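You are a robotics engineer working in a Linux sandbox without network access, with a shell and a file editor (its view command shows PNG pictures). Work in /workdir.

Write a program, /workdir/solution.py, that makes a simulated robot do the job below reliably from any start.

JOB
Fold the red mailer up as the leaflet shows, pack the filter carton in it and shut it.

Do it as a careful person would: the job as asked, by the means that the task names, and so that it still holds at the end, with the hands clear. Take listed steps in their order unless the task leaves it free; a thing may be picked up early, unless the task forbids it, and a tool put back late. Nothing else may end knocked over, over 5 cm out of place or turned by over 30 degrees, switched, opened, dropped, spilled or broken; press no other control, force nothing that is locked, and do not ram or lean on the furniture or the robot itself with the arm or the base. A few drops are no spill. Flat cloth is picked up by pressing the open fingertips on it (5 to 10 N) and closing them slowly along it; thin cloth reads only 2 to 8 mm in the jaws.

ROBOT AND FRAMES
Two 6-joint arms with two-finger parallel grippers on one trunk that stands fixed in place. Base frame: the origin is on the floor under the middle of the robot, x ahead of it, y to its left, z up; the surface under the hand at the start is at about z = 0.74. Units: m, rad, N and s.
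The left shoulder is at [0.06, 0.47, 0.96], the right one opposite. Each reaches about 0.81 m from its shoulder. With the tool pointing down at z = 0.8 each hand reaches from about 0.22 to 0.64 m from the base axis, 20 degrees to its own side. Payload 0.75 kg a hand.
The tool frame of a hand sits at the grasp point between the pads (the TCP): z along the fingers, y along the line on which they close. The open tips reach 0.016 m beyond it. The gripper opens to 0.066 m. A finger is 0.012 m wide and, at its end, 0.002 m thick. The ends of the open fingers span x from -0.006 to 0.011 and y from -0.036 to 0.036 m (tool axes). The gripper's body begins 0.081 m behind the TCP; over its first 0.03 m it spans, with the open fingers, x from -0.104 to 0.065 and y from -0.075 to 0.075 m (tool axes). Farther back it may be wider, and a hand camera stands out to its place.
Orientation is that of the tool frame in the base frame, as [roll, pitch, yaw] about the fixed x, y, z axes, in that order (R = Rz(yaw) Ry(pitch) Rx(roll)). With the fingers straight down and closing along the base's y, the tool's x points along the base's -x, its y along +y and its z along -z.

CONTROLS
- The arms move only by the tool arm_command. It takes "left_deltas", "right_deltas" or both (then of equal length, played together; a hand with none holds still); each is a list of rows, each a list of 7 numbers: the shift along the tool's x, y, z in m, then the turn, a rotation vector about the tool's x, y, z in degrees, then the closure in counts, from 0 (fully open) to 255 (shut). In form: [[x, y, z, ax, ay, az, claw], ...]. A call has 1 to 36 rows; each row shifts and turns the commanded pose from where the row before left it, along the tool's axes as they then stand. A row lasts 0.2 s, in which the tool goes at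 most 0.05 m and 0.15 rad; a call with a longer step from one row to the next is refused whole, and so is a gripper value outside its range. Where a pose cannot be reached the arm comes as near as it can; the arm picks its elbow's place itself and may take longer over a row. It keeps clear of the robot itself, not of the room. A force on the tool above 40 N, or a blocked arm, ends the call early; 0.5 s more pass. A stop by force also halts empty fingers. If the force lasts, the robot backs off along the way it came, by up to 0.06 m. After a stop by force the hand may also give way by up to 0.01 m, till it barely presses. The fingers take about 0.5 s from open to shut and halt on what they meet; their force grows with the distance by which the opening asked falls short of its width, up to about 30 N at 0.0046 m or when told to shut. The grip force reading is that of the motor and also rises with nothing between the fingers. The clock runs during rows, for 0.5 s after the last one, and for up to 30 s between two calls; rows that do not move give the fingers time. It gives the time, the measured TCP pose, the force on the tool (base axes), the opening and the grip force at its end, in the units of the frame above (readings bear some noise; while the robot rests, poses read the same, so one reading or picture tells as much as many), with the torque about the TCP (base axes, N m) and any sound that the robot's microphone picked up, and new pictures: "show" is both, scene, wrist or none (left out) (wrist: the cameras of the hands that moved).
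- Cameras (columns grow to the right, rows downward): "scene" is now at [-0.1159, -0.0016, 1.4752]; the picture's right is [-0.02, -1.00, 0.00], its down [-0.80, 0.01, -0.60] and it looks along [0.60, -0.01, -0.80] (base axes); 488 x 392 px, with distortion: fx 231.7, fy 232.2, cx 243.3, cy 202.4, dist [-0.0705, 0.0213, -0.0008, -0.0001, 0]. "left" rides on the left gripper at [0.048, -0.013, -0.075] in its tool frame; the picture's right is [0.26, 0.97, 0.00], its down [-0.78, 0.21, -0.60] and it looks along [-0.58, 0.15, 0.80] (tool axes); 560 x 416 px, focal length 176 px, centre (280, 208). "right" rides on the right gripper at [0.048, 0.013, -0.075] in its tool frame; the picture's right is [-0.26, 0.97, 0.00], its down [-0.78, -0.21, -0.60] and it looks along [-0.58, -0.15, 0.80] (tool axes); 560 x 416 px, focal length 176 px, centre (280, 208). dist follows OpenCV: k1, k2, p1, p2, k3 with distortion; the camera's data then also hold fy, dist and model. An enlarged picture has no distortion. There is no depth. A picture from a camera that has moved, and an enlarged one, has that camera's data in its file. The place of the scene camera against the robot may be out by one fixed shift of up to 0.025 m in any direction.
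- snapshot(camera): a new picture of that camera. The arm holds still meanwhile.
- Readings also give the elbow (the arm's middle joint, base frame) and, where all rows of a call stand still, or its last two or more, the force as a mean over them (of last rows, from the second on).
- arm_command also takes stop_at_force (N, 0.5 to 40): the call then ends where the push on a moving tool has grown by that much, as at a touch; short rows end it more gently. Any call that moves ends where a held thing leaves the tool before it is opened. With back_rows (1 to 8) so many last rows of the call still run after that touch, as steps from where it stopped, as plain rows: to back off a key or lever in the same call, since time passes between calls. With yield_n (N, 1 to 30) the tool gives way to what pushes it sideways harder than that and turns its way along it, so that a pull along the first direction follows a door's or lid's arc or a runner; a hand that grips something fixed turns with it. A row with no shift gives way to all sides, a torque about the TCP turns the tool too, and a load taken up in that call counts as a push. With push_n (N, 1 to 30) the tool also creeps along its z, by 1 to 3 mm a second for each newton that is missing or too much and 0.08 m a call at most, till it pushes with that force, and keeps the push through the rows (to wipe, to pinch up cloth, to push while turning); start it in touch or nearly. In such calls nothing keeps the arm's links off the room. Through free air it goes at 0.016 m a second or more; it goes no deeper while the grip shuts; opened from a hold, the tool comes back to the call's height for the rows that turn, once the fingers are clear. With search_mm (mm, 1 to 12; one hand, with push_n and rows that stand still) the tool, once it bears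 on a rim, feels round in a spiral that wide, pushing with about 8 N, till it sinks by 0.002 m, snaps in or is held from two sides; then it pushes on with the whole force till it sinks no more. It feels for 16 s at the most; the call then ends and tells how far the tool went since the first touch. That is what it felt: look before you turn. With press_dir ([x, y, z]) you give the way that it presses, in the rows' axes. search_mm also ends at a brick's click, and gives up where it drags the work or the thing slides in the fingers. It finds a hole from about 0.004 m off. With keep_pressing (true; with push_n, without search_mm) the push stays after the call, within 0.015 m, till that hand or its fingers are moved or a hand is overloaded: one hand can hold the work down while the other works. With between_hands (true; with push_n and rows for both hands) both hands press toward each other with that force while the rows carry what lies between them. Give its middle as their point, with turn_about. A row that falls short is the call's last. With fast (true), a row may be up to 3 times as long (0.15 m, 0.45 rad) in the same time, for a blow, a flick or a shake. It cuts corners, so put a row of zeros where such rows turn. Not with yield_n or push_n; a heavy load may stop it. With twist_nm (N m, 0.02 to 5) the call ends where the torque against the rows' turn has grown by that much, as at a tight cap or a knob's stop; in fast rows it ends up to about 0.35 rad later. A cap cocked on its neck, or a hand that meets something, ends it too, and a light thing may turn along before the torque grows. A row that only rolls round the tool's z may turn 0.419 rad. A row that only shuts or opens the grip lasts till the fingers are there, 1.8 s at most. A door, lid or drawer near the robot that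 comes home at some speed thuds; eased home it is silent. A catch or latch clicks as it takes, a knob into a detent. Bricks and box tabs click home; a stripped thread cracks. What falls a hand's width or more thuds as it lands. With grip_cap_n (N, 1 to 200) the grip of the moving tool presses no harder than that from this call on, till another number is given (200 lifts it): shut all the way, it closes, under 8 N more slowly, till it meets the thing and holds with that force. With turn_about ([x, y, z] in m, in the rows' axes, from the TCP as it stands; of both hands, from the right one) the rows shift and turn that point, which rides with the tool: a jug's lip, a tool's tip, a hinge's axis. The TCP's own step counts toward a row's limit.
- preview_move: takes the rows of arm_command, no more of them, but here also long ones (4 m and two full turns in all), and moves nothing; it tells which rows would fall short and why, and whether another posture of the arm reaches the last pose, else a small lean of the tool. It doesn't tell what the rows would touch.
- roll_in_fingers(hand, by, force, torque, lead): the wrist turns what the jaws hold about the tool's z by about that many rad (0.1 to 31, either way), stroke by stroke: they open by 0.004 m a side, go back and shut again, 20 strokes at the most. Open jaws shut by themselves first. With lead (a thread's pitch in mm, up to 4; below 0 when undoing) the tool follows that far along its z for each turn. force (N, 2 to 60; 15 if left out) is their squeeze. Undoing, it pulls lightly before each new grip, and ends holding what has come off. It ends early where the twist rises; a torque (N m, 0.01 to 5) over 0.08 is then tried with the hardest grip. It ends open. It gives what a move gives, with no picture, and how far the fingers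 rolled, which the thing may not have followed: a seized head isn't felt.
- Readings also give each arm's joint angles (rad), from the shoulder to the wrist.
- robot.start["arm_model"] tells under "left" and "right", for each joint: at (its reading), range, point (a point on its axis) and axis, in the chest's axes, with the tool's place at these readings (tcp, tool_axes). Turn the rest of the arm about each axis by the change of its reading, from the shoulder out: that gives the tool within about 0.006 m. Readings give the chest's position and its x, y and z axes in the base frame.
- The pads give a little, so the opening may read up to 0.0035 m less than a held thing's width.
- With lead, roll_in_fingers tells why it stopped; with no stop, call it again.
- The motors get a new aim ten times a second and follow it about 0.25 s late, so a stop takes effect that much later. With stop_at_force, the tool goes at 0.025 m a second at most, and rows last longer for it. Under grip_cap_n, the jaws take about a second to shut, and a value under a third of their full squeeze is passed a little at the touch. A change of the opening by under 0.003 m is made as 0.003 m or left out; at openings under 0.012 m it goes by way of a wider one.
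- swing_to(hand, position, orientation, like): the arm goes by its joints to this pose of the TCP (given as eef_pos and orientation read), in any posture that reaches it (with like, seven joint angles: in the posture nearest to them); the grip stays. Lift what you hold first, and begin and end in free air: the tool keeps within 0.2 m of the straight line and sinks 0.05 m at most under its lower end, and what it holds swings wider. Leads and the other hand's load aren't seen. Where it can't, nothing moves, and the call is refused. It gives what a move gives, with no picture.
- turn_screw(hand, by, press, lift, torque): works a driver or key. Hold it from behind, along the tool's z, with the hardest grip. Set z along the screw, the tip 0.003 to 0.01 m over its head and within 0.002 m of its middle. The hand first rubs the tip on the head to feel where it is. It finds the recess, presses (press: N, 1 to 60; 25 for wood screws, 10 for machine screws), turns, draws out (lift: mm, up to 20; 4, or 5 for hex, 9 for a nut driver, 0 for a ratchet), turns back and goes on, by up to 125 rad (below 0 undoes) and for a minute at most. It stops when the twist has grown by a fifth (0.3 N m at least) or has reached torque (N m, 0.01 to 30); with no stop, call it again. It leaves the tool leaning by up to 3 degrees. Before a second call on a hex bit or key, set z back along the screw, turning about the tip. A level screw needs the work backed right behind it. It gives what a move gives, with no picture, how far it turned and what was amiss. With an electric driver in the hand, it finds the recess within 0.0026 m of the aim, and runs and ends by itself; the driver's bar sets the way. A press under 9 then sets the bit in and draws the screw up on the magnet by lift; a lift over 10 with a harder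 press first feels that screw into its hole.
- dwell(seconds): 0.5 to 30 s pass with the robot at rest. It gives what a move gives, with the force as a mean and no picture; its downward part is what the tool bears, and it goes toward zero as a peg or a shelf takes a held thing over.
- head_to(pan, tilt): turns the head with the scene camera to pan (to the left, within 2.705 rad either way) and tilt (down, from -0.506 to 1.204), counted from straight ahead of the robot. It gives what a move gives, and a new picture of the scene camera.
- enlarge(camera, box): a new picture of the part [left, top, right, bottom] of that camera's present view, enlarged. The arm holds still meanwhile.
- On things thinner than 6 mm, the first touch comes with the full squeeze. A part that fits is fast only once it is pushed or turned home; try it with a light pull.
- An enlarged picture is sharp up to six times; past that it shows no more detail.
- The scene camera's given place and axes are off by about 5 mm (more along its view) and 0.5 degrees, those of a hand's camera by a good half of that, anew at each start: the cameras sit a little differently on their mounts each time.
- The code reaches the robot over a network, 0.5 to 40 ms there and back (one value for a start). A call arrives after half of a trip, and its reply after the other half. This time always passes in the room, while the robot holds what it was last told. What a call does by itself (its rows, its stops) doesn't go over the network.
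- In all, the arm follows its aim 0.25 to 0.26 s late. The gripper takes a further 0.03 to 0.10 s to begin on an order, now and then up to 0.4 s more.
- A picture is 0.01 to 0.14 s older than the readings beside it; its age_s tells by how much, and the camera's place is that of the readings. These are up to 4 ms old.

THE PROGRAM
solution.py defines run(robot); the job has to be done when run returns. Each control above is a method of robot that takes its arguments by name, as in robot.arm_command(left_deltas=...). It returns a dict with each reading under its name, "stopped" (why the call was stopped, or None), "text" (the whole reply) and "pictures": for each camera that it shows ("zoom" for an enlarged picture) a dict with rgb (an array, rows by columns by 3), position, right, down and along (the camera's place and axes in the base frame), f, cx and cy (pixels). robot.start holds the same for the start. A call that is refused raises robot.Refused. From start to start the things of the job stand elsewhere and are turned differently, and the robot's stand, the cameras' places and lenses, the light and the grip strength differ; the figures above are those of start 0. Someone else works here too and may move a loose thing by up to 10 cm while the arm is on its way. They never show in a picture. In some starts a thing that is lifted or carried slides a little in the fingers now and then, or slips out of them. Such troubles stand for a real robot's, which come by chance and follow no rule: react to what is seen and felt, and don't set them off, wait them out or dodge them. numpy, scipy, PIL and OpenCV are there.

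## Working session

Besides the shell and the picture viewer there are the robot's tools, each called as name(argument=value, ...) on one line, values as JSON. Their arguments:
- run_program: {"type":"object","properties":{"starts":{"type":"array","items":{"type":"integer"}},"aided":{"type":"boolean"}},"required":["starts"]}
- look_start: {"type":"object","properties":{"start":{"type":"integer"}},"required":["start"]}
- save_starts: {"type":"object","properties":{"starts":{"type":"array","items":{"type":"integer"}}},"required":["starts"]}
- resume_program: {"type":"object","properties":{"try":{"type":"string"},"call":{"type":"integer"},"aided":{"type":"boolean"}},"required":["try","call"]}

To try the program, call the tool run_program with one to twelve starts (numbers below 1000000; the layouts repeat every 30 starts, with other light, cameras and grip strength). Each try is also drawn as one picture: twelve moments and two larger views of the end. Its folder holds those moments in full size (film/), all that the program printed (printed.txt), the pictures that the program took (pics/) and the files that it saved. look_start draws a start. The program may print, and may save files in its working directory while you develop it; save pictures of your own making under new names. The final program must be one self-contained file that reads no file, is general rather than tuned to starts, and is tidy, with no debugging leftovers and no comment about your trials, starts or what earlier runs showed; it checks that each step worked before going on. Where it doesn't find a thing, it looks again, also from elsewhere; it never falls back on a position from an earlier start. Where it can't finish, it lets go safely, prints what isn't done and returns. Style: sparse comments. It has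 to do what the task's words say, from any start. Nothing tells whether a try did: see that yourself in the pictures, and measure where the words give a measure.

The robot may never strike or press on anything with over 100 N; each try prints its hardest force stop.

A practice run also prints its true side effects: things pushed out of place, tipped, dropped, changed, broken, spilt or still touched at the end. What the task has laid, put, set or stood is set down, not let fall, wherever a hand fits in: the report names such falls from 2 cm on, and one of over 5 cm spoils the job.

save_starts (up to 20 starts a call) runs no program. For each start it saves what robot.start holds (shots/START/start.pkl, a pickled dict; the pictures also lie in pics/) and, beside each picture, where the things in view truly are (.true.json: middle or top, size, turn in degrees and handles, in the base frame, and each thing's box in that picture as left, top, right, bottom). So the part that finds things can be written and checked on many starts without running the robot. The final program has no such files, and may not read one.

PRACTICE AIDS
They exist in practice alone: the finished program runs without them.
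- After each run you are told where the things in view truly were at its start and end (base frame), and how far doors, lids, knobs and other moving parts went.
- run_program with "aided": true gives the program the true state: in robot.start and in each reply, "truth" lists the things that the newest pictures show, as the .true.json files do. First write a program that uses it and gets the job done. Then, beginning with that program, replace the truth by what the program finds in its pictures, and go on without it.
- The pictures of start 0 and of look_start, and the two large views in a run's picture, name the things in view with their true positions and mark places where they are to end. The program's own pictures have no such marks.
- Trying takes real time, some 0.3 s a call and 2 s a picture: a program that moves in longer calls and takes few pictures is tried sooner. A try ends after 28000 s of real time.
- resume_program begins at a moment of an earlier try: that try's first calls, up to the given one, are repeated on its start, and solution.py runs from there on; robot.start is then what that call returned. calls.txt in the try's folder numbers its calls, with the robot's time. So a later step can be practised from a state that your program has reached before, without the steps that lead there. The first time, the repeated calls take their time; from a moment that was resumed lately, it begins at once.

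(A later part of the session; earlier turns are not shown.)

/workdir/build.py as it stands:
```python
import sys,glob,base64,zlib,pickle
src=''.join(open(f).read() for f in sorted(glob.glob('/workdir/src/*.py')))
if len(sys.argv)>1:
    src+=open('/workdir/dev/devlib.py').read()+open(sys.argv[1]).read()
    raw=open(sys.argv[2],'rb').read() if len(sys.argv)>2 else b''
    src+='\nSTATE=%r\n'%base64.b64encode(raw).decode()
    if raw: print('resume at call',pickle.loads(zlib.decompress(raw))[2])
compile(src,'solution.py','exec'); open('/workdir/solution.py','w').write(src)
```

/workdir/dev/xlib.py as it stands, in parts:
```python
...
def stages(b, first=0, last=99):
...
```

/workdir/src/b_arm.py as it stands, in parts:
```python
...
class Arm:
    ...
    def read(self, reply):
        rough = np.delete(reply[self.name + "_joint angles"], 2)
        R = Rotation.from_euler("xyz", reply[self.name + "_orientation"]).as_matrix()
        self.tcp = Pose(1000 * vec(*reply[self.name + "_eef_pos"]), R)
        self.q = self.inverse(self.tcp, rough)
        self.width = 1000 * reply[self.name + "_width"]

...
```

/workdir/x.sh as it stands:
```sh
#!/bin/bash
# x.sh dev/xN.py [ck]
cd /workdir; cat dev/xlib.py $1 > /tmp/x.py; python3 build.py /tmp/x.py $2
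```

```bash
cd /workdir && cat src/e_bench.py src/g_hands.py
```

```text
# ---------------------------------------------------------------- finding things

BENCH_MIDDLE = vec(420, -60, TABLE)


class Moved(Stopped):
    """A thing is no longer where the hand was heading."""


class Bench(Rig):
    """The robot with what it knows of its own errors and of the things in front of it."""

    def __init__(self, robot):
        super().__init__(robot)
        self.scene = self.eye = self.mailer = self.carton = None
        self.angles = dict.fromkeys(CREASES, 0.0)
        self.loose = list(CREASES)  # the creases that nothing holds yet
        self.untouched = False

    def body(self):
        """Points all over the mailer."""
        return np.concatenate([(self.mailer @ frame)(FACES[name]) for name, frame in placed(self.angles).items()])

    def clearance(self, arm):
        """A function that tells how far the arm at some joints is from the mailer, the other arm and the bench."""
        other = self.other(arm)
        things = [*other.hull(other.goal, other.gap)] + ([self.body()] if self.mailer else [])
        tree = cKDTree(np.concatenate(things))

        def measure(q):
            points = np.concatenate(arm.hull(q, arm.gap))
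            beside = (points[:, 0] < 235) | (np.abs(points[:, 1]) > 200)
            height = points[:, 2] - TABLE
            return min(tree.query(points, distance_upper_bound=40)[0].min(), (height - 35 * beside).min(),
                       np.maximum(605 + 0.2 * height - points[:, 0], height - 260).min(), 1000 * arm.margin(q) - 30)

        return measure

    def travel(self, arm, goal, **options):
        """Takes an arm to the given joints, lifting it and turning it aside as far as that is needed."""
        measure = self.clearance(arm)
        enough = min(25.0, measure(arm.goal), measure(goal)) - 3
        best = (-np.inf, None)
        for aside, lift in sorted(np.ndindex(5, 4), key=sum):
            detour = 0.14 * vec(-aside, -lift, 0, 0, 0, 0)
            route = [arm.goal + detour, goal + detour, goal] if detour.any() else [goal]
            best = max(best, (min(map(measure, between([arm.goal, *route], 0.06))), route), key=lambda b: b[0])
            if best[0] >= enough:
                break
        return self.swing(arm, best[1], **options)

    def park(self, *arms, gap=None):
        for arm in arms:
            rest = arm.joints_for(Pose((300, -arm.sign * 300, TABLE + 200), DOWN))
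            arm.gap = arm.gap if gap is None else gap
            if np.abs(rest - arm.goal).max() > 0.01:
                self.travel(arm, rest)

    def zoom(self, centre, radius):
        """An enlarged picture of the scene camera round a point."""
        local = (self.eye or self.scene.told).inv()(centre)
        u, v = self.scene.pixels(local)
        rows, columns = self.scene.red.shape
        half = np.clip(self.scene.f * radius / local[2], rows / 12, rows / 2) * vec(columns / rows, 1)
        middle = np.clip((u, v), half, vec(columns, rows) - half)
        box = [int(round(e)) for e in (*(middle - half), *(middle + half))]
        return View(self.robot.enlarge(camera="scene", box=box)["pictures"]["zoom"], self.eye)

    def find_blank(self):
        """Finds the flat blank and sets the scene camera right by it."""
        for pan, tilt in ((0.0, 0.98), (0.3, 0.9), (-0.3, 0.9)):
            self.scene = View(self.take(self.robot.head_to(pan=pan, tilt=tilt))["pictures"]["scene"])
            self.eye = None
            middle = vec(400, 0, TABLE)
            score, pose = search_mailer(self.zoom(middle, 380), {}, middle, np.arange(-180, 180, 4), 280)
            if score < 0.6:
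                continue
            view = self.zoom(pose((0, 50, 0)), 220)
            pose, _ = blank_from_camera(view, pose, (16, 12, 8, 6))
            eye, fit = camera_from_blank(view, pose, np.r_[[25] * 3, np.radians([1.5] * 3)], (10, 8, 5, 3, 3, 3))
            if fit.hits.mean() > 0.55:
                self.eye, self.mailer = eye, pose
                return
        raise Failure("the flat mailer was not found")

    def blank_has_moved(self):
        view = self.zoom(self.mailer((0, 50, 0)), 220)
        pose, fit = blank_from_camera(view, self.mailer, (5, 3, 3))
        return fit.hits.mean() < 0.4 or np.abs(pose(FLAT_RIM[:, 0]) - self.mailer(FLAT_RIM[:, 0])).max() > 1.0

    def calibrate(self, arm):
        """Looks at the blank from several postures to learn where the fingertips truly are."""
        target = self.mailer((0, 30, 0))
        home = np.degrees(np.arctan2(*(arm.shoulder - target)[1::-1]))
        shots = []
        for side, lean, distance, roll in ((0, 20, 150, 1.6), (45, 35, 130, 1.0), (55, 15, 110, 0.3),
                                           (10, 5, 120, -0.6), (-10, 30, 140, -1.5), (-55, 20, 110, -0.9),
                                           (-50, 40, 150, 0.0), (-20, 45, 160, 0.9), (0, 25, 100, 0.1)):
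            for ease in (0, 8, 16):
                heading = home - arm.sign * side
                back = vec(sin(lean + ease) * cos(heading), sin(lean + ease) * sin(heading), cos(lean + ease))
                q = arm.joints_for(Pose(target + distance * back, axes(-back, EY)))
                q[5] = roll
                if arm.margin(q) > 0.12:
                    reply = self.travel(arm, q, show="wrist")
                    view = View(reply["pictures"][arm.name])
                    mount = arm.tcp.inv() @ view.told
                    shots.append((arm.q, view))
                    break
        self.park(arm)
        return fit_arm(arm, shots, self.mailer, mount) and fit_fingers(arm, [view for _, view in shots], mount)

    def get_bearings(self):
        self.park(*self.arms, gap=OPEN)
        self.find_blank()
        self.note_found()
        for arm in self.arms:
            for _ in range(3):
                good = self.calibrate(arm)
                self.note_calibration(arm, good)
                if self.blank_has_moved():
                    self.look()
                elif good:
                    break
            else:
                raise Failure(f"the {arm.name} hand could not be measured against the mailer")

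    def views(self, centre, radius):
        """Pictures of a place: from the head, then a wider one with the arms aside, then from each hand."""
        yield self.zoom(centre, radius)
        self.park(*self.arms)
        yield self.zoom(centre, radius + 130)
        for arm in self.arms:
            back = unit(unit((arm.shoulder - centre) * (1, 1, 0)) + 1.2 * EZ)
            q = arm.joints_for(Pose(centre + 260 * back, axes(-back, EY)))
            if arm.lens and arm.margin(q) > 0.1:
                picture = self.travel(arm, q, show="wrist")["pictures"][arm.name]
                view = View(picture, arm.flange(arm.q) @ arm.lens)
                self.park(arm)
                yield view

    def framing(self):
        """The middle and the radius of a picture that shows the whole mailer."""
        local = self.eye.inv()(self.body())
        low, high = local.min(0), local.max(0)
        return self.eye((low + high) / 2), max((high - low)[:2] / (2.4, 2)) + 35

    def locate(self, view, angles, turns):
        """The mailer with these creases, where it should be or wherever it fits better."""
        _, pose = search_mailer(view, angles, self.mailer.p, self.mailer.yaw + turns, 130)
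        _, pose = search_mailer(view, angles, pose.p, pose.yaw + np.arange(-4, 5, 2), 30)
        return best_of(fit_mailer(view, guess, angles, (), (8, 5, 3)) for guess in (self.mailer, pose))

    def look(self, creases=(), before=None):
        """Finds where the mailer is now, and how far the given creases are folded."""
        turns = np.arange(-40, 41, 5)
        for view in self.views(*self.framing()):
            sight = best_of(self.locate(view, angles, turns) for angles in (self.angles, before) if angles)
            sight = fit_mailer(view, sight.pose, sight.angles, self.loose, (5, 3, 2))
            for crease in creases:
                sight = scan_crease(view, sight, crease, self.loose)
            self.note_sight(sight)
            if sight.hits > 0.72:
                self.mailer, self.angles, self.untouched = sight.pose, sight.angles, True
                return
            turns, creases = np.arange(-180, 180, 5), [*creases, *(c for c in self.loose if c not in creases)]
        raise Failure("the mailer was lost from sight")

    def watch_mailer(self):
        """A last look before the hands touch the mailer."""
        view = self.zoom(*self.framing())
        sight = self.locate(view, self.angles, np.arange(-40, 41, 5))
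        shift = np.linalg.norm((sight.pose @ self.mailer.inv())(self.body()) - self.body(), axis=1).max()
        if shift > 5 and sight.hits > 0.6 and sight.score > agreement(view, self.mailer, self.angles) + 50:
            self.mailer = sight.pose
            raise Moved("the mailer was moved")

    def find_carton(self):
        """Finds the carton on the bench."""
        centre, reach = (self.carton.p, 130) if self.carton else (BENCH_MIDDLE - 150 * EY, 220)
        for view in self.views(centre, reach + 40):
            score, pose = search_carton(view, centre, reach)
            if score > 0.9:
                close = self.zoom(pose.p, 125)
                score, pose = search_carton(close, pose.p, 15)
                pose, hits = fit_carton(close, pose)
                self.note_carton(pose, score, hits)
                if score > 1.0 and hits > 0.3:
                    self.carton = pose
                    return
            centre, reach = BENCH_MIDDLE, 330
        raise Failure("the carton was not found")

    def watch_carton(self):
        """A last look before the fingers go down beside the carton."""
        pose, hits = fit_carton(self.zoom(self.carton.p, 125), self.carton)
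        self.note_carton(pose, 0, hits)
        if hits < 0.25 or np.linalg.norm(pose.p - self.carton.p) > 6:
            raise Moved("the carton was moved")

    def carton_is_in(self):
        view = self.zoom(self.mailer((0, 20, 30)), 150)
        score, pose = search_carton(view, self.mailer.p, 60, TABLE + CARD)
        inside = self.mailer.inv() @ pose
        self.note("carton in the box %.2f %s %.0f" % (score, inside.p, inside.yaw))
        return score > 1.0 and abs(inside.p[0]) < 42 and abs(inside.p[1]) < 24 and abs(cos(inside.yaw)) < 0.45


# ---------------------------------------------------------------- hands at the mailer

TURNING_PLACE = vec(380, 25, TABLE)
BLANK_MIDDLE = vec(0, 40, CARD)
DRAG_FORCE = 8.0


def heading(azimuth):
    return vec(cos(azimuth), sin(azimuth), 0)


def leaning(azimuth, lean, camera):
    """The axes of a hand that leans toward one azimuth, with its large camera toward another."""
    back = heading(azimuth) * sin(lean) + EZ * cos(lean)
    tip = about(heading(azimuth + 90), lean)
    return axes(-back, tip @ heading(camera + 90))


def mirrored(pose, side):
    flip = np.diag([side, 1.0, 1.0])
    return Pose(flip @ pose.p, flip @ pose.R @ np.diag([1.0, side, 1.0]))


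class Hands(Bench):
    """Moves that are given in the mailer's frame."""

    def at(self, point, R, side=1):
        """A pose at the mailer, given for its right side."""
        return self.mailer @ mirrored(Pose(point, R), side)

    def direction(self, v, side=1):
        return self.mailer.R @ (v * vec(side, 1, 1))

    def arm_at(self, side):
        return self.right if side > 0 else self.left

    def planned(self, arm):
        return arm.flange(arm.goal) @ arm.hand

    def reach(self, poses, gap, back=40.0, up=50.0, watch=None):
        """Brings hands through free air to their poses."""
        for arm, pose in poses.items():
            arm.gap = gap
            self.travel(arm, arm.joints_for(pose.moved(EZ * up - pose.R[:, 2] * back)))
        if watch or self.untouched:
            self.untouched = False
            (watch or self.watch_mailer)()
        self.move({arm: [Way(pose)] for arm, pose in poses.items()}, 90, free=True)

    def press(self, poses, gap, force, **approach):
        """Sets fingertips down and presses."""
        self.reach({arm: pose.moved(EZ * 8) for arm, pose in poses.items()}, gap, **approach)
        self.move({arm: [Way(pose, None, -EZ * force * part) for part in (0, 0.5, 1)] for arm, pose in poses.items()}, 40)

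    def leave(self, *arms, back=40.0, up=50.0, gap=None):
        paths = {}
        for arm in arms:
            here = self.planned(arm)
            paths[arm] = [Way(here, gap), Way(here.moved(EZ * 6 - here.R[:, 2] * 6)),
                          Way(here.moved(EZ * up - here.R[:, 2] * back))]
        self.move(paths, 120, free=True)

    def drag(self, goal):
        """One stroke with fingertips on the flat blank, which is turned only where it has room all round.

        Returns where the blank should be then.
        """
        pivot = self.mailer(BLANK_MIDDLE)
        angle = wrap(goal.yaw - self.mailer.yaw)
        shift = ((TURNING_PLACE if abs(angle) > 20 else goal(BLANK_MIDDLE)) - pivot) * (1, 1, 0)
        if abs(angle) > 3 and np.linalg.norm(shift) < 35:
            angle /= np.ceil(abs(angle) / 62)
            there = Pose(pivot + shift, about(EZ, angle)) @ Pose(-pivot) @ self.mailer
            angle += np.clip(angle, -14, 14)
            spots = {arm: pivot - arm.sign * 84 * heading(90 - angle / 2) for arm in self.arms}
        else:
            there, angle, shift = self.mailer.moved(shift), 0.0, shift + 5 * unit(shift)
            spots = {self.right if pivot[1] + shift[1] / 2 < 0 else self.left: pivot}
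        poses = {arm: Pose(spot, leaning(-90 * arm.sign, 20, 0)) for arm, spot in spots.items()}
        self.press(poses, 0, DRAG_FORCE, back=0, up=60)
        paths = {arm: [] for arm in poses}
        for arm, pose in poses.items():
            for part in np.linspace(0, 1, 7)[1:]:
                now, then = (pivot + p * shift + about(EZ, p * angle) @ (pose.p - pivot) for p in (part, part - 0.01))
                paths[arm].append(Way(Pose(now, pose.R), None, DRAG_FORCE * (0.45 * unit(now - then) - EZ)))
        self.move(paths, 80)
        self.note('dragged %.0f %s' % (angle, shift), arm)
        self.leave(*poses, back=0, up=60)
        return there

    def grasp_front(self, side, x, radius, force):
        """The hand of one side takes the upright front wall. Returns its pose in the mailer's frame."""
        arm = self.arm_at(side)
        R = about(EX, (90 - self.angles["front"]) / 2) @ leaning(0, 15, 0)
        grip = mirrored(Pose(placed(self.angles)["front"]((x, -HALF_Y - radius, 0)), R), side)
        self.reach({arm: self.mailer @ grip}, 40, back=50, up=0)
        self.move({arm: [Way(self.mailer @ grip, 0)] * 5}, grip_cap_n=force)
        self.note("gripped", arm)
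        return grip

    def release(self, arm, gap=30, back=60):
        """Stops pressing, opens the fingers and draws them back."""
        here = Pose(arm.pose.p, self.planned(arm).R)
        self.move({arm: [Way(here), Way(here, gap), Way(here), Way(here), Way(here.moved(-here.R[:, 2] * back))]},
                  free=True, grip_cap_n=200)

    def steer(self, goal):
        """Slides the mailer to a pose, holding it by its upright front wall."""
        arm, wall = self.right, self.angles["front"]
        grip = Pose(placed(self.angles)["front"]((40, -HALF_Y - 34, 0)), leaning(-90, (90 - wall) / 2, 0))
        self.reach({arm: self.mailer @ grip}, 40, back=50, up=0)
        self.move({arm: [Way(self.mailer @ grip, 0)]}, grip_cap_n=15)
        self.note("gripped", arm)
        self.move({arm: [Way(self.mailer.toward(goal, part) @ grip) for part in np.linspace(0, 1, 7)[1:]]}, 90, free=True)
        self.note("steered", arm)
        self.release(arm)
        return goal

    def bring(self, goal, within=12.0):
        """Moves the mailer to a pose on the bench."""
        for _ in range(16):
            if abs(wrap(goal.yaw - self.mailer.yaw)) < within / 2.4 and np.linalg.norm(goal.p - self.mailer.p) < within:
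                return self.park(*self.arms)
            self.mailer = (self.steer if self.angles["front"] > 50 else self.drag)(goal)
            self.look()
        raise Failure("the mailer could not be moved to where the hands can work on it")

    def back_off(self):
        """Sets down what is carried, stops pressing, opens the fingers and draws both hands clear."""
        for arm in self.arms:
            for _ in range(3):
                try:
                    if self.carrying and arm.width > 40 and arm.gap == 0:
                        height = max(arm.pose.p[2] - self.carrying.p[2], 0)
                        self.move({arm: [Way(self.carrying.moved(EZ * height)), Way(self.carrying)]}, 60)
                    if arm.pose.p[2] < TABLE + 195:
                        self.release(arm, OPEN if arm.width > 1.2 else 0, 50)
                    break
                except Failure:
                    self.carrying = None
        self.carrying = None
```

```bash
cd /workdir && cat src/h_walls.py src/i_lid.py
```

```text
# ---------------------------------------------------------------- folding

# Where the mailer has to lie for the hands to get at the front wall, at the back wall and at the rest.
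FRONT_PLACE, BACK_PLACE, TRAY_PLACE = on_table(372, -50, 0), on_table(345, -35, -32), on_table(408, 12, -90)


def sprung(peak):
    """The angle by which a crease springs back."""
    return min(peak, 4.6 + 0.46 * peak, 68.0)


def ear(side, end):
    return ("front ear" if end < 0 else "back ear"), side


class Folder(Hands):
    def pry(self, arm, crease, azimuth, length, grip, top=39):
        """Bends a flat flap up a little: one finger stands behind its crease, the other clamps its edge."""
        out, crease = heading(azimuth), vec(*crease, 0)

        def pose(point, tilt, across):
            return self.at(point - across * (out * cos(tilt) + EZ * sin(tilt)), leaning(azimuth, -tilt, 0))

        def outer(distance, z, tilt):
            return pose(crease + out * distance + EZ * z, tilt, gap / 2)

        gap, down = min(65.0, length + 9), -EZ * (grip + 2)
        self.reach({arm: outer(length + 6, 10, -8)}, gap)
        self.move({arm: [Way(outer(length + 6, 1, -8)), Way(outer(length + 6, 1, -8), None, -2 * EZ),
                         Way(outer(length - 1, 1, -8), None, self.direction(-2 * out - 2 * EZ)),
                         Way(outer(length - 1, 1, -2.4), None, down)]}, 25)
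        self.note("pressed", arm)
        self.move({arm: [Way(outer(length - 1, 1, -2.4), 0, down)]}, 20, grip_cap_n=grip)
        self.note("clamped", arm)
        pivot = crease - out * 3 + EZ * (CARD + 1)
        path = [Way(pose(pivot, angle - 3, -length / 2 - 2), 0, down) for angle in np.linspace(3, top, 14)]
        for part in (path[:1], path[1:2], path[2:4], path[4:8], path[8:]):
            self.move({arm: part}, 40)
            self.note("pried", arm)
        held = arm.width > length - 7
        last = path[-1].pose
        loose = last.moved(EZ * 3)
        self.move({arm: [Way(last, 0), Way(loose, gap), Way(loose), Way(loose),
                         Way(loose.moved(-last.R[:, 2] * 25 + self.direction(out * 3)))]}, 60)
        self.move({arm: [Way(Pose(last.p + EZ * 70, path[0].pose.R))]}, 120, free=True, grip_cap_n=200)
        return held

    def arc(self, side, x, angle, R, radius=46.0, force=0.06):
        """Closed fingers behind the front (-1) or the back wall (1) as it stands at an angle."""
        out = EY * side
        along, normal = out * cos(angle) + EZ * sin(angle), out * sin(angle) - EZ * cos(angle)
        slope = np.degrees(np.arctan2(-R[2, 2], -side * R[1, 2])) + 22
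        face = along if angle > slope else out * cos(slope) + EZ * sin(slope)
        corner = vec(x, side * HALF_Y, CARD / 2) + along * WALL - face * (WALL - radius) + normal * CARD / 2
        tip = corner + 2 * R[:, 1] * np.sign(R[:, 1] @ normal) + abs(R[:, 0] @ normal) * 4 * normal
        return Way(self.at(tip, R), 0, self.mailer.R @ normal * -force * sprung(angle) * 46 / radius)

    def set_crease(self, arm, arc, start, peak, wait=13):
        """Folds a flap past its place, waits for the crease to take, and lets it spring back."""
        self.move({arm: [arc(angle) for angle in np.linspace(start, peak - 12, 16)]}, 60)
        self.move({arm: [arc(angle) for angle in np.linspace(peak - 9, peak, 4)]}, 30)
        self.note("peak", arm)
        self.take(self.robot.dwell(seconds=wait))
        self.note("dwelt", arm)
        self.move({arm: [Way(arc(angle).pose) for angle in np.linspace(peak, 70, 8)]}, 90)
        self.note("released", arm)

    def fold_front(self, peak):
        self.press({self.left: self.at((-35, 25, CARD + 2), leaning(90, 30, 90))}, 60, 14)
        R = leaning(-85, 35, 0)
        self.reach({self.right: self.at((-35, -116, 4), R)}, 0)
        self.move({self.right: [Way(self.at((-35, -102, 3), R))]}, 40)
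        self.set_crease(self.right, lambda angle: self.arc(-1, -35, angle, R), 15, peak)
        self.angles["front"] = 85.0
        self.leave(self.left, self.right)

    def fold_back(self, peak):
        self.press({self.right: self.at((131, -15, CARD + 1), leaning(-12, 36, -90))}, 0, 16)

        def way(x, y, z, lean):
            return Way(self.at((x, y, z), leaning(90, lean, 0)))

        self.reach({self.left: way(-20, 262, 5, 45).pose}, 0)
        self.move({self.left: [way(-20, 246, 3, 45)]}, 40)
        self.move({self.left: [way(-20, 240, 28, 55), way(-20, 222, 40, 63), way(-15, 190, 48, 66), way(-10, 160, 58, 72),
                               way(0, 130, 68, 78), way(10, 100, 68, 78), way(20, 80, 62, 72)]}, 60)

        def arc(angle):
            return self.arc(1, 30, angle, leaning(90, np.interp(angle, (70, 150), (68, 48)), 0), 64)

        self.set_crease(self.left, arc, 80, peak)
        self.angles["back"] = 83.0
        self.leave(self.left, self.right, back=70, up=20)

    def hold_floor(self, side):
        """The hand of one side presses the floor down."""
        self.press({self.arm_at(side): self.at((25, -16, CARD + 1), leaning(0, 18, -90), side)}, 0, 12, back=70, up=10)

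    def fold_ear(self, side, end, peak, radius=31.0, height=28.0):
        """Sweeps the front (-1) or the back ear (1) of one side in."""
        arm = self.arm_at(side)
        wall = self.angles["front" if end < 0 else "back"]
        hinge = vec(85, end * (HALF_Y + height * cos(wall)), height)

        def arc(angle):
            azimuth = np.interp(angle, (0, 140), (10, -22) if end > 0 else (-5, 0))
            R = leaning(azimuth, np.interp(angle, (0, 140), (45, 52 if end > 0 else 47)), azimuth - 90)
            along, normal = vec(cos(angle), -end * sin(angle), 0), vec(sin(angle), end * cos(angle), 0)
            tip = hinge + along * radius + normal * (CARD / 2 + 5 * abs(R[:, 0] @ normal) + 2 * abs(R[:, 1] @ normal))
            return Way(self.at(tip, R, side), 0, self.direction(-0.025 * sprung(max(angle, 0)) * normal, side))

        self.reach({arm: arc(-25).pose}, 0, back=40, up=0)
        self.note("at ear", arm)
        self.set_crease(arm, arc, -10, peak)
        self.angles[ear(side, end)] = 85.0
        self.leave(arm, back=50, up=0)

    def straighten(self, side, end):
        """Pushes the front (-1) or the back wall (1) upright, till its ears stand on the floor."""
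        arm, R = self.arm_at(side), leaning(0, 46, -90)
        stroke = ((100, 112, 100), (100, 48, 100)) if end > 0 else ((70, -84, 38), (70, -58, 38))
        away, home = (self.at(point, R, side) for point in stroke)
        self.reach({arm: away}, 0, back=50, up=0)
        self.move({arm: [Way(home, None, self.direction(-end * EY))]}, 40)
        self.note("upright", arm)
        self.move({arm: [Way(away)]}, 90)
        self.leave(arm, back=50, up=0)

    def roll_side(self, side, y=-17.0):
        """Raises an outer wall, rolls the inner wall over it and presses its tab home."""
        arm, holder = self.arm_at(side), self.arm_at(-side)

        def way(outer, top, inner, lean, gap, radius=37.0, force=0.0):
            frame = placed({("outer", 1): outer, ("top", 1): top, ("inner", 1): inner})["inner", 1]
            R = leaning(0, lean, np.interp(outer, (0, 70), (-175, -90)))
            tip = frame((148.2 + radius, y, -CARD / 2 - 1))
            if outer + top + inner < 95:
                tip = frame((199.3, y, 0)) - 11 * EZ
            return Way(self.at(tip + gap / 2 * R[:, 1], R, side), gap, self.direction(force * frame.R[:, 2], side))

        # The other hand tips the mailer, so that a finger fits under the flat wall.
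        grip = self.grasp_front(-side, 50, 30, 25)
        tipped = mirrored(Pose((-88, 0, 3), about(EY, -4)) @ Pose((88, 0, 0)), side)
        self.move({holder: [Way(self.mailer @ Pose(tipped.p, about(EY, -4 * side)) @ grip)]}, 40)
        self.note("lifted", holder)
        R = leaning(0, 40, -175)
        self.reach({arm: self.at((216, y, 7), R, side)}, 0)
        self.move({arm: [Way(self.at((196, y, 7), R, side))]}, 40)
        self.move({arm: [way(12, 3, 2, 40, 0), way(16, 6, 4, 38, 0)],
                   holder: [Way(self.mailer @ grip), Way(self.mailer @ grip, None, -5 * EZ)]}, 30)
        self.note("down", arm)
        self.move({arm: [way(*stage) for stage in (
            (26, 10, 8, 34, 0), (40, 11, 10, 30, 0), (55, 11, 10, 24, 0), (70, 11, 10, 20, 0, 40),
            (88, 12, 10, 18, 0, 39, 1), (90, 25, 12, 18, 30, 38, 2), (90, 40, 12, 18, 50, 37, 3),
            (90, 60, 12, 18, 58, 37, 3), (90, 80, 12, 18, 58, 37, 3), (90, 100, 12, 18, 52, 37, 3),
            (90, 115, 15, 16, 44, 37, 3))]}, 40)
        self.note("over", arm)
        self.release(holder)
        self.park(holder)
        self.move({arm: [way(90, 115, 30, 10, 36, 37, 2)]}, 30)
        self.take(self.robot.dwell(seconds=6))
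        self.note("dwelt", arm)
        self.move({arm: [way(90, 100, 55, 2, 28, 37, 2), way(90, 95, 66, -4, 23, 36, 1)]}, 30)
        self.note("rolled", arm)
        seated = self.seat_tab(side, y)
        self.release(arm, 26 if seated else OPEN)
        chain = [(name, side) for name in ("outer", "top", "inner")]
        self.angles.update(zip(chain, (90.0, 82.0, 97.0) if seated else (50.0, 53.0, 44.0)))
        if seated:
            self.angles.update(dict.fromkeys(["front", "back", ear(side, -1), ear(side, 1)], 89.0))
            self.loose = [name for name in self.loose if name not in (*chain[1:], ear(side, -1), ear(side, 1))]

    def seat_tab(self, side, y):
        """Squeezes a double wall shut and strokes it down in a light grip till its tab clicks into the floor."""
        arm = self.arm_at(side)

        def way(x, z, lean, gap, force=0.0):
            return Way(self.at((x, y, z), leaning(0, lean, -90), side), gap, -force * EZ)

        self.sounds = []
        for stage in ((82, 24, -1, 15), (84, 24, 3, 9), (84.5, 24, 0, 0)):
            self.move({arm: [way(*stage)] * 2}, 30)
            self.note("squeezed", arm)
        if arm.width > 11.5:
            return False
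        self.move({arm: [way(84.5, 24, 0, 13, 3)] * 2}, 30)
        self.note("eased", arm)
        self.move({arm: [way(84.5, 24, 0, 0, 6)] * 6}, 30, grip_cap_n=12)
        self.note("pinched", arm)
        for z, force in ((23, 12), (21, 16), (18, 19), (15, 21), (12, 22), (10, 25)):
            clicked = "click" in self.sounds
            self.move({arm: [way(84.5, z, 0, 0, force)]}, 20)
            self.note("down %d" % force, arm)
            if clicked:
                break
        return "click" in self.sounds


# ---------------------------------------------------------------- packing and shutting

CARTON_PLACE = on_table(525, -275, 90)


class Packer(Folder):
    def take_carton(self, target, depth=13.0):
        """The right hand takes the carton. Returns the hand's poses here and with the carton at the target."""
        arm, options = self.right, []
        measure = self.clearance(arm)
        for half, camera in np.ndindex(2, 2):
            grip = Pose((0, 0, CARTON[2] - depth), leaning(0, 0, 90 + 180 * camera))
            take, put = self.carton @ Pose(R=about(EZ, 180 * half)) @ grip, target @ grip
            q = [arm.joints_for(pose) for pose in (take, put)]
            room = min(0.6, *map(arm.margin, q), *(0.3 + measure(arm.joints_for(pose.moved(EZ * 30))) / 30
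                                                   for pose in (take, put) if abs(pose.p[1]) > 150))
            options.append((room - 0.1 * abs(q[0][5] - q[1][5]), take, put))
        _, take, put = max(options, key=lambda option: option[0])
        self.reach({arm: take}, OPEN, back=45, up=0, watch=self.watch_carton)
        self.move({arm: [Way(take, 0)] * 6}, grip_cap_n=25)
        self.note("took", arm)
        self.carrying = take
        self.check_hold()
        self.move({arm: [Way(take.moved(EZ * 15))]}, 60, free=True)
        return take, put

    def check_hold(self):
        if abs(self.right.width - CARTON[0]) > 5:
            raise Stopped("the carton is not between the fingers")

    def put_carton(self, put, gap):
        arm = self.right
        self.check_hold()
        self.move({arm: [Way(put.moved(-put.R[:, 2] * 10))]}, 60, free=True)
        self.move({arm: [Way(put, None, -2 * EZ)]}, 25)
        self.note("down", arm)
        self.carrying = None
        self.move({arm: [Way(put, gap), Way(put), Way(put), Way(put), Way(put.moved(-put.R[:, 2] * 68))]}, 60,
                  grip_cap_n=200)

    def carton_in_the_way(self):
        x, y, _ = self.carton(block(*zip(CARTON * -0.5, CARTON * 0.5))).T
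        return np.any((y > -215) | (np.abs(x - TRAY_PLACE.p[0] + 17) < 60) & (y > -300))

    def set_carton_aside(self):
        _, put = self.take_carton(CARTON_PLACE)
        self.move({self.right: [Way(put.moved(EZ * 15))]}, 120, free=True)
        self.carton = CARTON_PLACE
        self.put_carton(put, OPEN)

    def pack(self, tilt=14.0):
        """Puts the carton in, leaning the hand away from the upright lid."""
        arm = self.right
        edge = self.mailer @ Pose((0, -19, CARD), about(EX, tilt))
        take, put = self.take_carton(edge @ Pose((0, CARTON[0] / 2, 0), about(EZ, 90)))
        over = put.moved(-put.R[:, 2] * 68)
        beside = over.moved(self.direction(EX * 165))
        low = Pose((*beside.p[:2], take.p[2] + 20), beside.R)
        self.move({arm: [Way(take.toward(low, part).moved(EZ * 15 * (1 - part))) for part in (0.33, 0.67, 1)]},
                  120, free=True)
        self.check_hold()
        self.move({arm: [Way(beside), Way(over)]}, 120, free=True)
        self.note("over", arm)
        self.put_carton(put, 57)
        self.move({arm: [Way(over.moved(self.direction(vec(60, -20, 30))))]}, free=True)

    def hold_carton(self, side):
        """The hand of one side presses the carton, and so the mailer, down."""
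        pose = self.at((10, -3, CARD + CARTON[2]), leaning(-85, 28, -90), side)
        self.press({self.arm_at(side): pose}, 0, 12, back=60, up=10)

    def fold_tuck(self, peak, side=1):
        """Takes the tuck flap by its side and rolls it over toward the front."""
        arm = self.arm_at(side)
        grip = mirrored(Pose((54, 204.3 + 22, 0), axes(vec(-cos(15), -sin(15), 0), -EZ)), side)

        def way(angle, gap=0):
            return Way(self.mailer @ placed({**self.angles, "tuck": angle})["tuck"] @ grip, gap)

        start = self.angles["tuck"]
        self.reach({arm: way(start).pose}, 40, back=50, up=0)
        self.move({arm: [way(start)] * 5}, grip_cap_n=200)
        self.note("tuck held", arm)
        for angles in np.array_split(np.linspace(start, peak, 12), 3):
            self.move({arm: [way(angle) for angle in angles]}, 90)
            self.note("tuck", arm)
        self.move({arm: [way(angle) for angle in np.linspace(peak, peak - 52, 5)]}, 90)
        self.note("tuck back", arm)
        self.release(arm, 30, 50)
        self.angles["tuck"] = 56.0

    def fold_wing(self, side, peak, radius=33.0, height=108.0):
        """Sweeps a wing of the upright lid in."""
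        arm = self.arm_at(side)

        def arc(angle):
            lid = np.interp(angle, (0, 30, 70, 140), (0, 10, 5, -8))
            hinge = vec(77, HALF_Y + 1 - (height - WALL) * sin(lid), height)
            azimuth = np.interp(angle, (0, 140), (10, -22))
            R = leaning(azimuth, np.interp(angle, (0, 140), (55, 58)), azimuth - 90)
            along, normal = vec(cos(angle), -sin(angle), 0), vec(sin(angle), cos(angle), 0)
            tip = hinge + along * radius + normal * (CARD / 2 + 5 * abs(R[:, 0] @ normal) + 2 * abs(R[:, 1] @ normal))
            return Way(self.at(tip, R, side), 0, self.direction(-0.04 * sprung(max(angle, 0)) * normal, side))

        self.reach({arm: arc(-25).pose}, 0, back=40, up=0)
        self.set_crease(arm, arc, -10, peak)
        self.angles["wing", side] = 88.0
        self.leave(arm, back=50, up=0)

    def leave_carton(self, side):
        arm = self.arm_at(side)
        here = self.planned(arm)
        self.move({arm: [Way(here.moved(self.direction(vec(*shift), side)))
                         for shift in ((0, 0, 0), (0, -3, 6), (3, -32, 55), (40, -50, 80))]}, free=True)

    def shut_lid(self):
        """Clamps the corner of lid and tuck flap between the fingertips, leads the flap in and presses the lid home."""
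        arm = self.right

        def way(lid, tuck, ahead, aside, gap, force, off=0.0):
            R = about(EX, ahead) @ leaning(0, aside, 180)
            across = vec(0, cos(ahead), sin(ahead))
            frames = placed({**self.angles, "lid": lid, "tuck": tuck or 0})
            if tuck:
                middle = frames["tuck"]((0, 204.3 + 32.5, -CARD / 2)) + across * gap / 2
            else:
                middle = frames["lid"]((0, 204.3 - 31, -CARD / 2)) - across * gap / 2
            middle += vec(0, -sin(ahead), cos(ahead)) * (off + 5 * sin(aside))
            return Way(self.at(middle, R), gap, -force * EZ)

        tuck = self.angles["tuck"]
        self.reach({arm: way(0, tuck, 0, 28, 44, 0, 10).pose}, 44, back=20, up=0)
        for stage in ((2, tuck + 6, 0, 26, 44, 1), (8, 80, 0, 22, 44, 3), (16, 100, 0, 18, 44, 4), (16, 100, 0, 18, 34, 4),
                      (24, 112, 0, 15, 34, 4), (35, 116, 5, 12, 34, 4), (50, 116, 18, 8, 34, 3), (62, 116, 28, 5, 34, 3),
                      (71, 114, 34, 5, 34, 3), (72, None, 15, 5, 38, 3), (74, None, 5, 5, 60, 3), (82, None, 2, 5, 60, 3),
                      (92, None, 0, 5, 60, 5)):
            self.move({arm: [way(*stage)]}, 40)
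            self.note("lid %s" % (stage,), arm)
        self.take(self.robot.dwell(seconds=15))
        self.note("dwelt", arm)
        self.move({arm: [way(92, None, 0, 5, 60, 0), way(90, None, 0, 5, 60, 0, 25)]}, 30)
        self.note("off", arm)
        self.angles.update(lid=91.0, tuck=88.0)
        self.leave(arm)
```

```bash
cd /workdir && cat src/j_job.py dev/xlib.py dev/devlib.py dev/x1.py
```

```text
# ---------------------------------------------------------------- the job

class Job(Packer):
    def achieve(self, what, done, action, place=None, creases=(), within=12.0, tries=4):
        """Repeats an action till the pictures show that it has worked."""
        for _ in range(tries):
            if done():
                return
            before = dict(self.angles)
            try:
                if place:
                    self.bring(place, within)
                self.note("== " + what)
                action()
            except Stopped as stop:
                self.note("stopped: %s" % stop)
                self.back_off()
            self.park(*self.arms)
            self.look(creases, before)
        if not done():
            raise Failure(f"the robot did not manage {what}")

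    def folded(self, crease, angle):
        return lambda: self.angles[crease] > angle

    def clear_the_way(self):
        def done():
            self.find_carton()
            return not self.carton_in_the_way()

        def action():
            if np.linalg.norm(self.body() - CARTON_PLACE.p, axis=1).min() < 75:
                self.bring(self.mailer.moved((TURNING_PLACE - self.mailer(BLANK_MIDDLE)) * (1, 1, 0)), 30)
                self.find_carton()
            self.set_carton_aside()

        self.achieve("to set the carton aside", done, action)

    def raise_front(self):
        def action():
            if self.angles["front"] > 7:
                self.fold_front(140)
            elif self.pry(self.right, (-45, -HALF_Y), -90, WALL, 19):
                self.angles["front"] = 13.0

        self.achieve("to fold the front wall up", self.folded("front", 74), action, FRONT_PLACE, ["front"], tries=6)

    def raise_back(self):
        def lift_tuck():
            if self.pry(self.left, (-20, 204.3), 90, 46.5, 18):
                self.angles["tuck"] = 15.0

        self.achieve("to get under the lid", self.folded("tuck", 7), lift_tuck, FRONT_PLACE, ["tuck"])
        self.achieve("to fold the back wall up", self.folded("back", 70), lambda: self.fold_back(147),
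                     BACK_PLACE, ["back", "lid"])

    def fold_ears(self):
        for side in (1, -1):
            def open_ends():
                return [end for end in (-1, 1) if self.angles[ear(side, end)] < 68]

            def action():
                self.hold_floor(-side)
                for end in open_ends():
                    self.fold_ear(side, end, 142)
                self.leave(self.arm_at(-side), back=80, up=10)

            self.achieve("to fold the ears in", lambda: not open_ends(), action, TRAY_PLACE,
                         ["back", "front", ear(side, -1), ear(side, 1)])

    def square_walls(self):
        def leaning_ends():
            return [end for end, wall in ((1, "back"), (-1, "front")) if self.angles[wall] < 80]

        def action():
            self.hold_floor(1)
            for end in leaning_ends():
                self.straighten(-1, end)
            self.leave(self.right, back=80, up=10)

        self.achieve("to set the walls upright", lambda: not leaning_ends(), action, TRAY_PLACE, ["back", "front"])

    def roll_sides(self):
        for side in (-1, 1):
            self.achieve("to lock the side walls", self.folded(("outer", side), 84), lambda: self.roll_side(side),
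                         TRAY_PLACE, [("outer", side)], tries=1)

    def pack_carton(self):
        def action():
            self.find_carton()
            self.pack()

        self.achieve("to pack the carton", self.carton_is_in, action, TRAY_PLACE, within=20)

    def fold_flaps(self):
        for side in (1, -1):
            def action():
                self.hold_carton(-side)
                if self.angles["tuck"] < 40:
                    self.fold_tuck(112, side)
                if self.angles["wing", side] < 76:
                    self.fold_wing(side, 142)
                self.leave_carton(-side)

            self.achieve("to fold the lid's flaps in", lambda: self.angles["tuck"] > 40 and self.angles["wing", side] > 76,
                         action, TRAY_PLACE, ["lid", "tuck", ("wing", side)], within=24)

    def close(self):
        self.achieve("to shut the lid", self.folded("lid", 85), self.shut_lid, None, ["lid"], tries=1)

    def stages(self):
        return [("find the mailer", self.get_bearings), ("make room", self.clear_the_way),
                ("fold the front wall up", self.raise_front), ("fold the back wall up", self.raise_back),
                ("fold the ears in", self.fold_ears), ("set the walls upright", self.square_walls),
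                ("lock the side walls", self.roll_sides), ("pack the carton", self.pack_carton),
                ("fold the lid's flaps in", self.fold_flaps), ("shut the lid", self.close)]


def run(robot):
    job = Job(robot)
    stages = job.stages()
    try:
        while stages:
            stages[0][1]()
            stages.pop(0)
        print("The mailer is folded, packed and shut.")
    except (Failure, robot.Refused) as trouble:
        print(f"Gave up: {trouble}. Not done: {', '.join(name for name, _ in stages)}.")
        job.back_off()
DRY = False
def look(b, tag, P=(0, 30, 30), r=230):
    v = b.zoom(b.mailer(P), r); tr(b, tag); return v
def ang(b, k): return b.robot.truth[true_name(k)]['now']
def sync(b):
    t = true_pose(b)
    if not hasattr(b, 'shift'): b.shift = b.mailer @ t.inv()
    b.mailer = b.shift @ t; b.angles = true_angles(b)
def has_truth(b): return not DRY and 'red mailer' in b.robot.truth and hasattr(b, 'shift')
def note(b, tag, arm=None):
    if DRY: return
    txt = ''
    if tag.startswith('=='): checkpoint(b, 'c%d' % b.robot.n, True)
    if arm:
        g = b.planned(arm); B = b.mailer.inv()
        txt = f"{arm.name[0]} {B(arm.pose.p)} err{B.R @ (arm.pose.p - g.p)} rot{np.degrees(B.R @ rotvec_of(arm.pose.R @ g.R.T))} F{B.R @ vec(*b.reply[arm.name + '_force'])} w{arm.width:.1f}"
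    if not has_truth(b): return log(f"[{b.robot.n}] {tag} {txt}")
    m = b.robot.truth['red mailer']
    t = b.mailer.inv() @ b.shift @ true_pose(b); now = true_angles(b); old = getattr(b, 'noted', {}); b.noted = {**now, **{k: v for k, v in old.items() if abs(now[k] - v) < 1}}
    log(f"[{b.robot.n}] {tag} {txt} | d{t.p[:2]} {t.yaw:.0f} z{m['centre'][2]*1000-740:.0f} t{m['tilt']}", ' '.join(f"{short(k)}={v:.0f}" for k, v in now.items() if abs(v - old.get(k, 0)) >= 1))
def note_found(b):
    if 'red mailer' in b.robot.truth: b.shift = b.mailer @ true_pose(b).inv()
    log(f'[{b.robot.n}] found', b.mailer.p, '%.1f' % b.mailer.yaw, 'shift', (b.mailer.p - true_pose(b).p, wrap(b.mailer.yaw - true_pose(b).yaw)) if hasattr(b, 'shift') else '')
def note_calibration(b, arm, good):
    log(f'[{b.robot.n}] calibrated', arm.name, good, getattr(arm, 'quality', None), 'offs', np.degrees(arm.offsets), 'hand', arm.hand.p, np.degrees(rotvec_of(arm.hand.R)))
def note_sight(b, s):
    if DRY: return
    txt = ' '.join(f"{short(k)}={v:.0f}" for k, v in s.angles.items() if abs(v) > 3 and k in b.loose)
    if has_truth(b):
        t = s.pose.inv() @ b.shift @ true_pose(b); now = true_angles(b)
        txt += f" | off{t.p[:2]} {t.yaw:.1f} " + ' '.join(f"TRUE {short(k)}={v:.0f}" for k, v in now.items() if abs(v - s.angles[k]) > 3.5)
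    log(f"[{b.robot.n}] t{b.reply.get('time_s', 0):.0f} SEEN {s.pose.p[:2]} {s.pose.yaw:.0f} h{s.hits:.2f} {txt}")
def true_carton(b):
    c = b.robot.truth['filter carton']; return b.shift @ on_table(1000 * c['centre'][0], 1000 * c['centre'][1], c['yaw'])
def note_carton(b, pose, score, hits):
    txt = ''
    if has_truth(b) and 'filter carton' in b.robot.truth:
        t = pose.inv() @ true_carton(b); txt = f"off{t.p[:2]} {wrap(2 * t.yaw) / 2:.1f}"
    log(f"[{b.robot.n}] CARTON {pose.p[:2]} {pose.yaw:.0f} s{score:.2f} h{hits:.2f} {txt}")
for _f in (note, note_found, note_calibration, note_sight, note_carton): setattr(Rig, _f.__name__, _f)
def stages(b, first=0, last=99):
    for k, (name, go) in enumerate(b.stages()):
        if first <= k <= last:
            log('#### stage', k, name)
            try: go()
            except Failure as e:
                log('GAVE UP', e); print('GAVE UP', k, name, e); checkpoint(b, 'fail'); b.back_off(); return False
            checkpoint(b, str(k))
    print('stages done; robot s', b.reply.get('time_s')); return True


# ---- dev only
import pickle, base64, zlib, time, traceback
np.set_printoptions(precision=1, suppress=True, linewidth=200)
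_LOG = open('log.txt', 'w')
def log(*a): print(*a, file=_LOG, flush=True)
class Spy:
    def __init__(s, robot, n=0):
        s.robot, s.start, s.n, s.Refused, s.truth, s.hist = robot, robot.start, n, robot.Refused, {}, []
        s.fresh = set(); s.note(robot.start)
    def note(s, r):
        if 'truth' in r:
            s.fresh = {t['name'] for t in r['truth']}
            for t in r['truth']:
                o = s.truth.get(t['name'])
                if o and t['name'] in ('red mailer', 'filter carton') and np.linalg.norm(np.subtract(o['centre'], t['centre'])) > 0.012:
                    log('   JUMP', s.n, t['name'], o['centre'], o['yaw'], '->', t['centre'], t['yaw'], t['tilt'], 'hands', [r.get(k + '_eef_pos') for k in ('left', 'right')])
            s.truth.update({t['name']: t for t in r['truth']})
    def __getattr__(s, name):
        def call(**kw):
            r = getattr(s.robot, name)(**kw); s.n += 1; s.note(r)
            for k in r:
                if not k.startswith(('left_', 'right_', 'left joints', 'right joints', 'taken', 'chest', 'head', 'time_s', 'text', 'pictures', 'truth', 'stopped')) and 'times' not in k: log('   KEY', s.n, k, str(r[k])[:200])
            if r.get('stopped'): log('   STOPPED', s.n, r['stopped'])
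            return r
        return call
def true_name(k):
    if isinstance(k, str): return 'red mailer ' + {'front': 'front wall', 'back': 'back wall', 'lid': 'lid', 'tuck': 'tuck flap'}[k]
    return 'red mailer ' + ('left ' if k[1] < 0 else 'right ') + {'outer': 'outer wall', 'top': 'wall top', 'inner': 'inner wall', 'wing': 'lid wing'}.get(k[0], k[0])
def short(k): return k if isinstance(k, str) else ('L' if k[1] < 0 else 'R') + k[0].replace('front ', 'f').replace('back ', 'b')
def true_angles(b):
    return {k: b.robot.truth[true_name(k)]['now'] for k in PANELS if k != 'floor' and true_name(k) in b.robot.truth}
def true_pose(b):
    m = b.robot.truth['red mailer']; return on_table(1000 * m['centre'][0], 1000 * m['centre'][1], m['yaw'])
def tr(b, tag=''):
    m = b.robot.truth.get('red mailer')
    if m: log(f'[{b.robot.n}] {tag} | box', np.array(m['centre']) * 1000, m['yaw'], m['tilt'], '' if 'red mailer' in b.robot.fresh else '(old)',
        ' '.join(f"{short(k)}={v:.0f}{'' if true_name(k) in b.robot.fresh else '?'}" for k, v in true_angles(b).items() if abs(v) > 1))
def where(b, arm, tag=''):
    g = arm.flange(arm.goal) @ arm.hand; B = b.mailer.inv()
    log(f'[{b.robot.n}] {tag} {arm.name} at', B(arm.pose.p), 'err', B.R @ (arm.pose.p - g.p), 'F', b.reply[arm.name + '_force'], 'w %.1f' % arm.width)
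def checkpoint(b, name, quiet=False):
    r, rep = b.robot, b.reply; b.robot = None; b.reply = {k: v for k, v in rep.items() if k not in ('pictures', 'truth')}
    b.scene.__dict__.pop('evidence', None); keep = {k: getattr(b.scene, k) for k in ('rgb', 'red')}; b.scene.rgb = None; b.scene.red = np.zeros(keep['red'].shape, bool)
    def plain(o):
        if isinstance(o, Arm): return ('@armref', o.name)
        if isinstance(o, Pose): return ('@pose', o.p, o.R)
        if isinstance(o, View): return ('@view', plain(o.__dict__))
        if isinstance(o, dict): return {k: plain(v) for k, v in o.items()}
        if isinstance(o, (list, tuple)) and type(o) in (list, tuple): return type(o)(plain(v) for v in o)
        return o
    st = (plain(b.__dict__), {a.name: plain(a.__dict__) for a in b.arms}, r.n, r.truth)
    open(f'ck_{name}.pkl', 'wb').write(zlib.compress(pickle.dumps(st)))
    b.robot, b.reply = r, rep; b.scene.__dict__.update(keep); quiet or log(f'== checkpoint {name} at call {r.n}, t={rep.get("time_s")}')
def restore(cls, robot):
    d, arms, n, truth = pickle.loads(zlib.decompress(base64.b64decode(STATE)))
    spy = Spy(robot, n); spy.truth = {**truth, **spy.truth}
    b = cls.__new__(cls); A = {k: Arm.__new__(Arm) for k in arms}
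    def live(o):
        if isinstance(o, tuple) and o and isinstance(o[0], str) and o[0][:1] == '@':
            if o[0] == '@armref': return A[o[1]]
            if o[0] == '@pose': return Pose(o[1], o[2])
            v = View.__new__(View); v.__dict__.update(live(o[1])); return v
        if isinstance(o, dict): return {k: live(v) for k, v in o.items()}
        if type(o) in (list, tuple): return type(o)(live(v) for v in o)
        return o
    for k in arms: A[k].__dict__.update(live(arms[k]))
    b.__dict__.update(dict(loose=list(CREASES), untouched=False, carton=None)); b.__dict__.update(live(d)); b.robot = spy
    b.angles = {**dict.fromkeys(CREASES, 0.0), **b.angles}
    return b
def run(robot):
    t0 = time.time(); cls = globals().get('Job', Packer)
    b = restore(cls, robot) if STATE else cls(Spy(robot))
    try: experiment(b)
    except Exception: log(traceback.format_exc()[-1200:]); print('EXC')
    log('done: calls', b.robot.n, 'real %.0f' % (time.time() - t0))
def experiment(b):
    stages(b, 0, 2)
```

```bash
cd /workdir && python3 - <<'E'
import re
p='src/e_bench.py'; s=open(p).read()
s=s.replace("if score > 0.9:","if score > 1.3:").replace("if score > 1.0 and hits > 0.3:","if score > 1.4 and hits > 0.3:").replace("return score > 1.0 and abs","return score > 1.4 and abs")
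open(p,'w').write(s)
E
cat > dev/x1.py <<'E'
def experiment(b):
    stages(b, 0, 9)
E
./x.sh dev/x1.py
```

```text
(no output)
```

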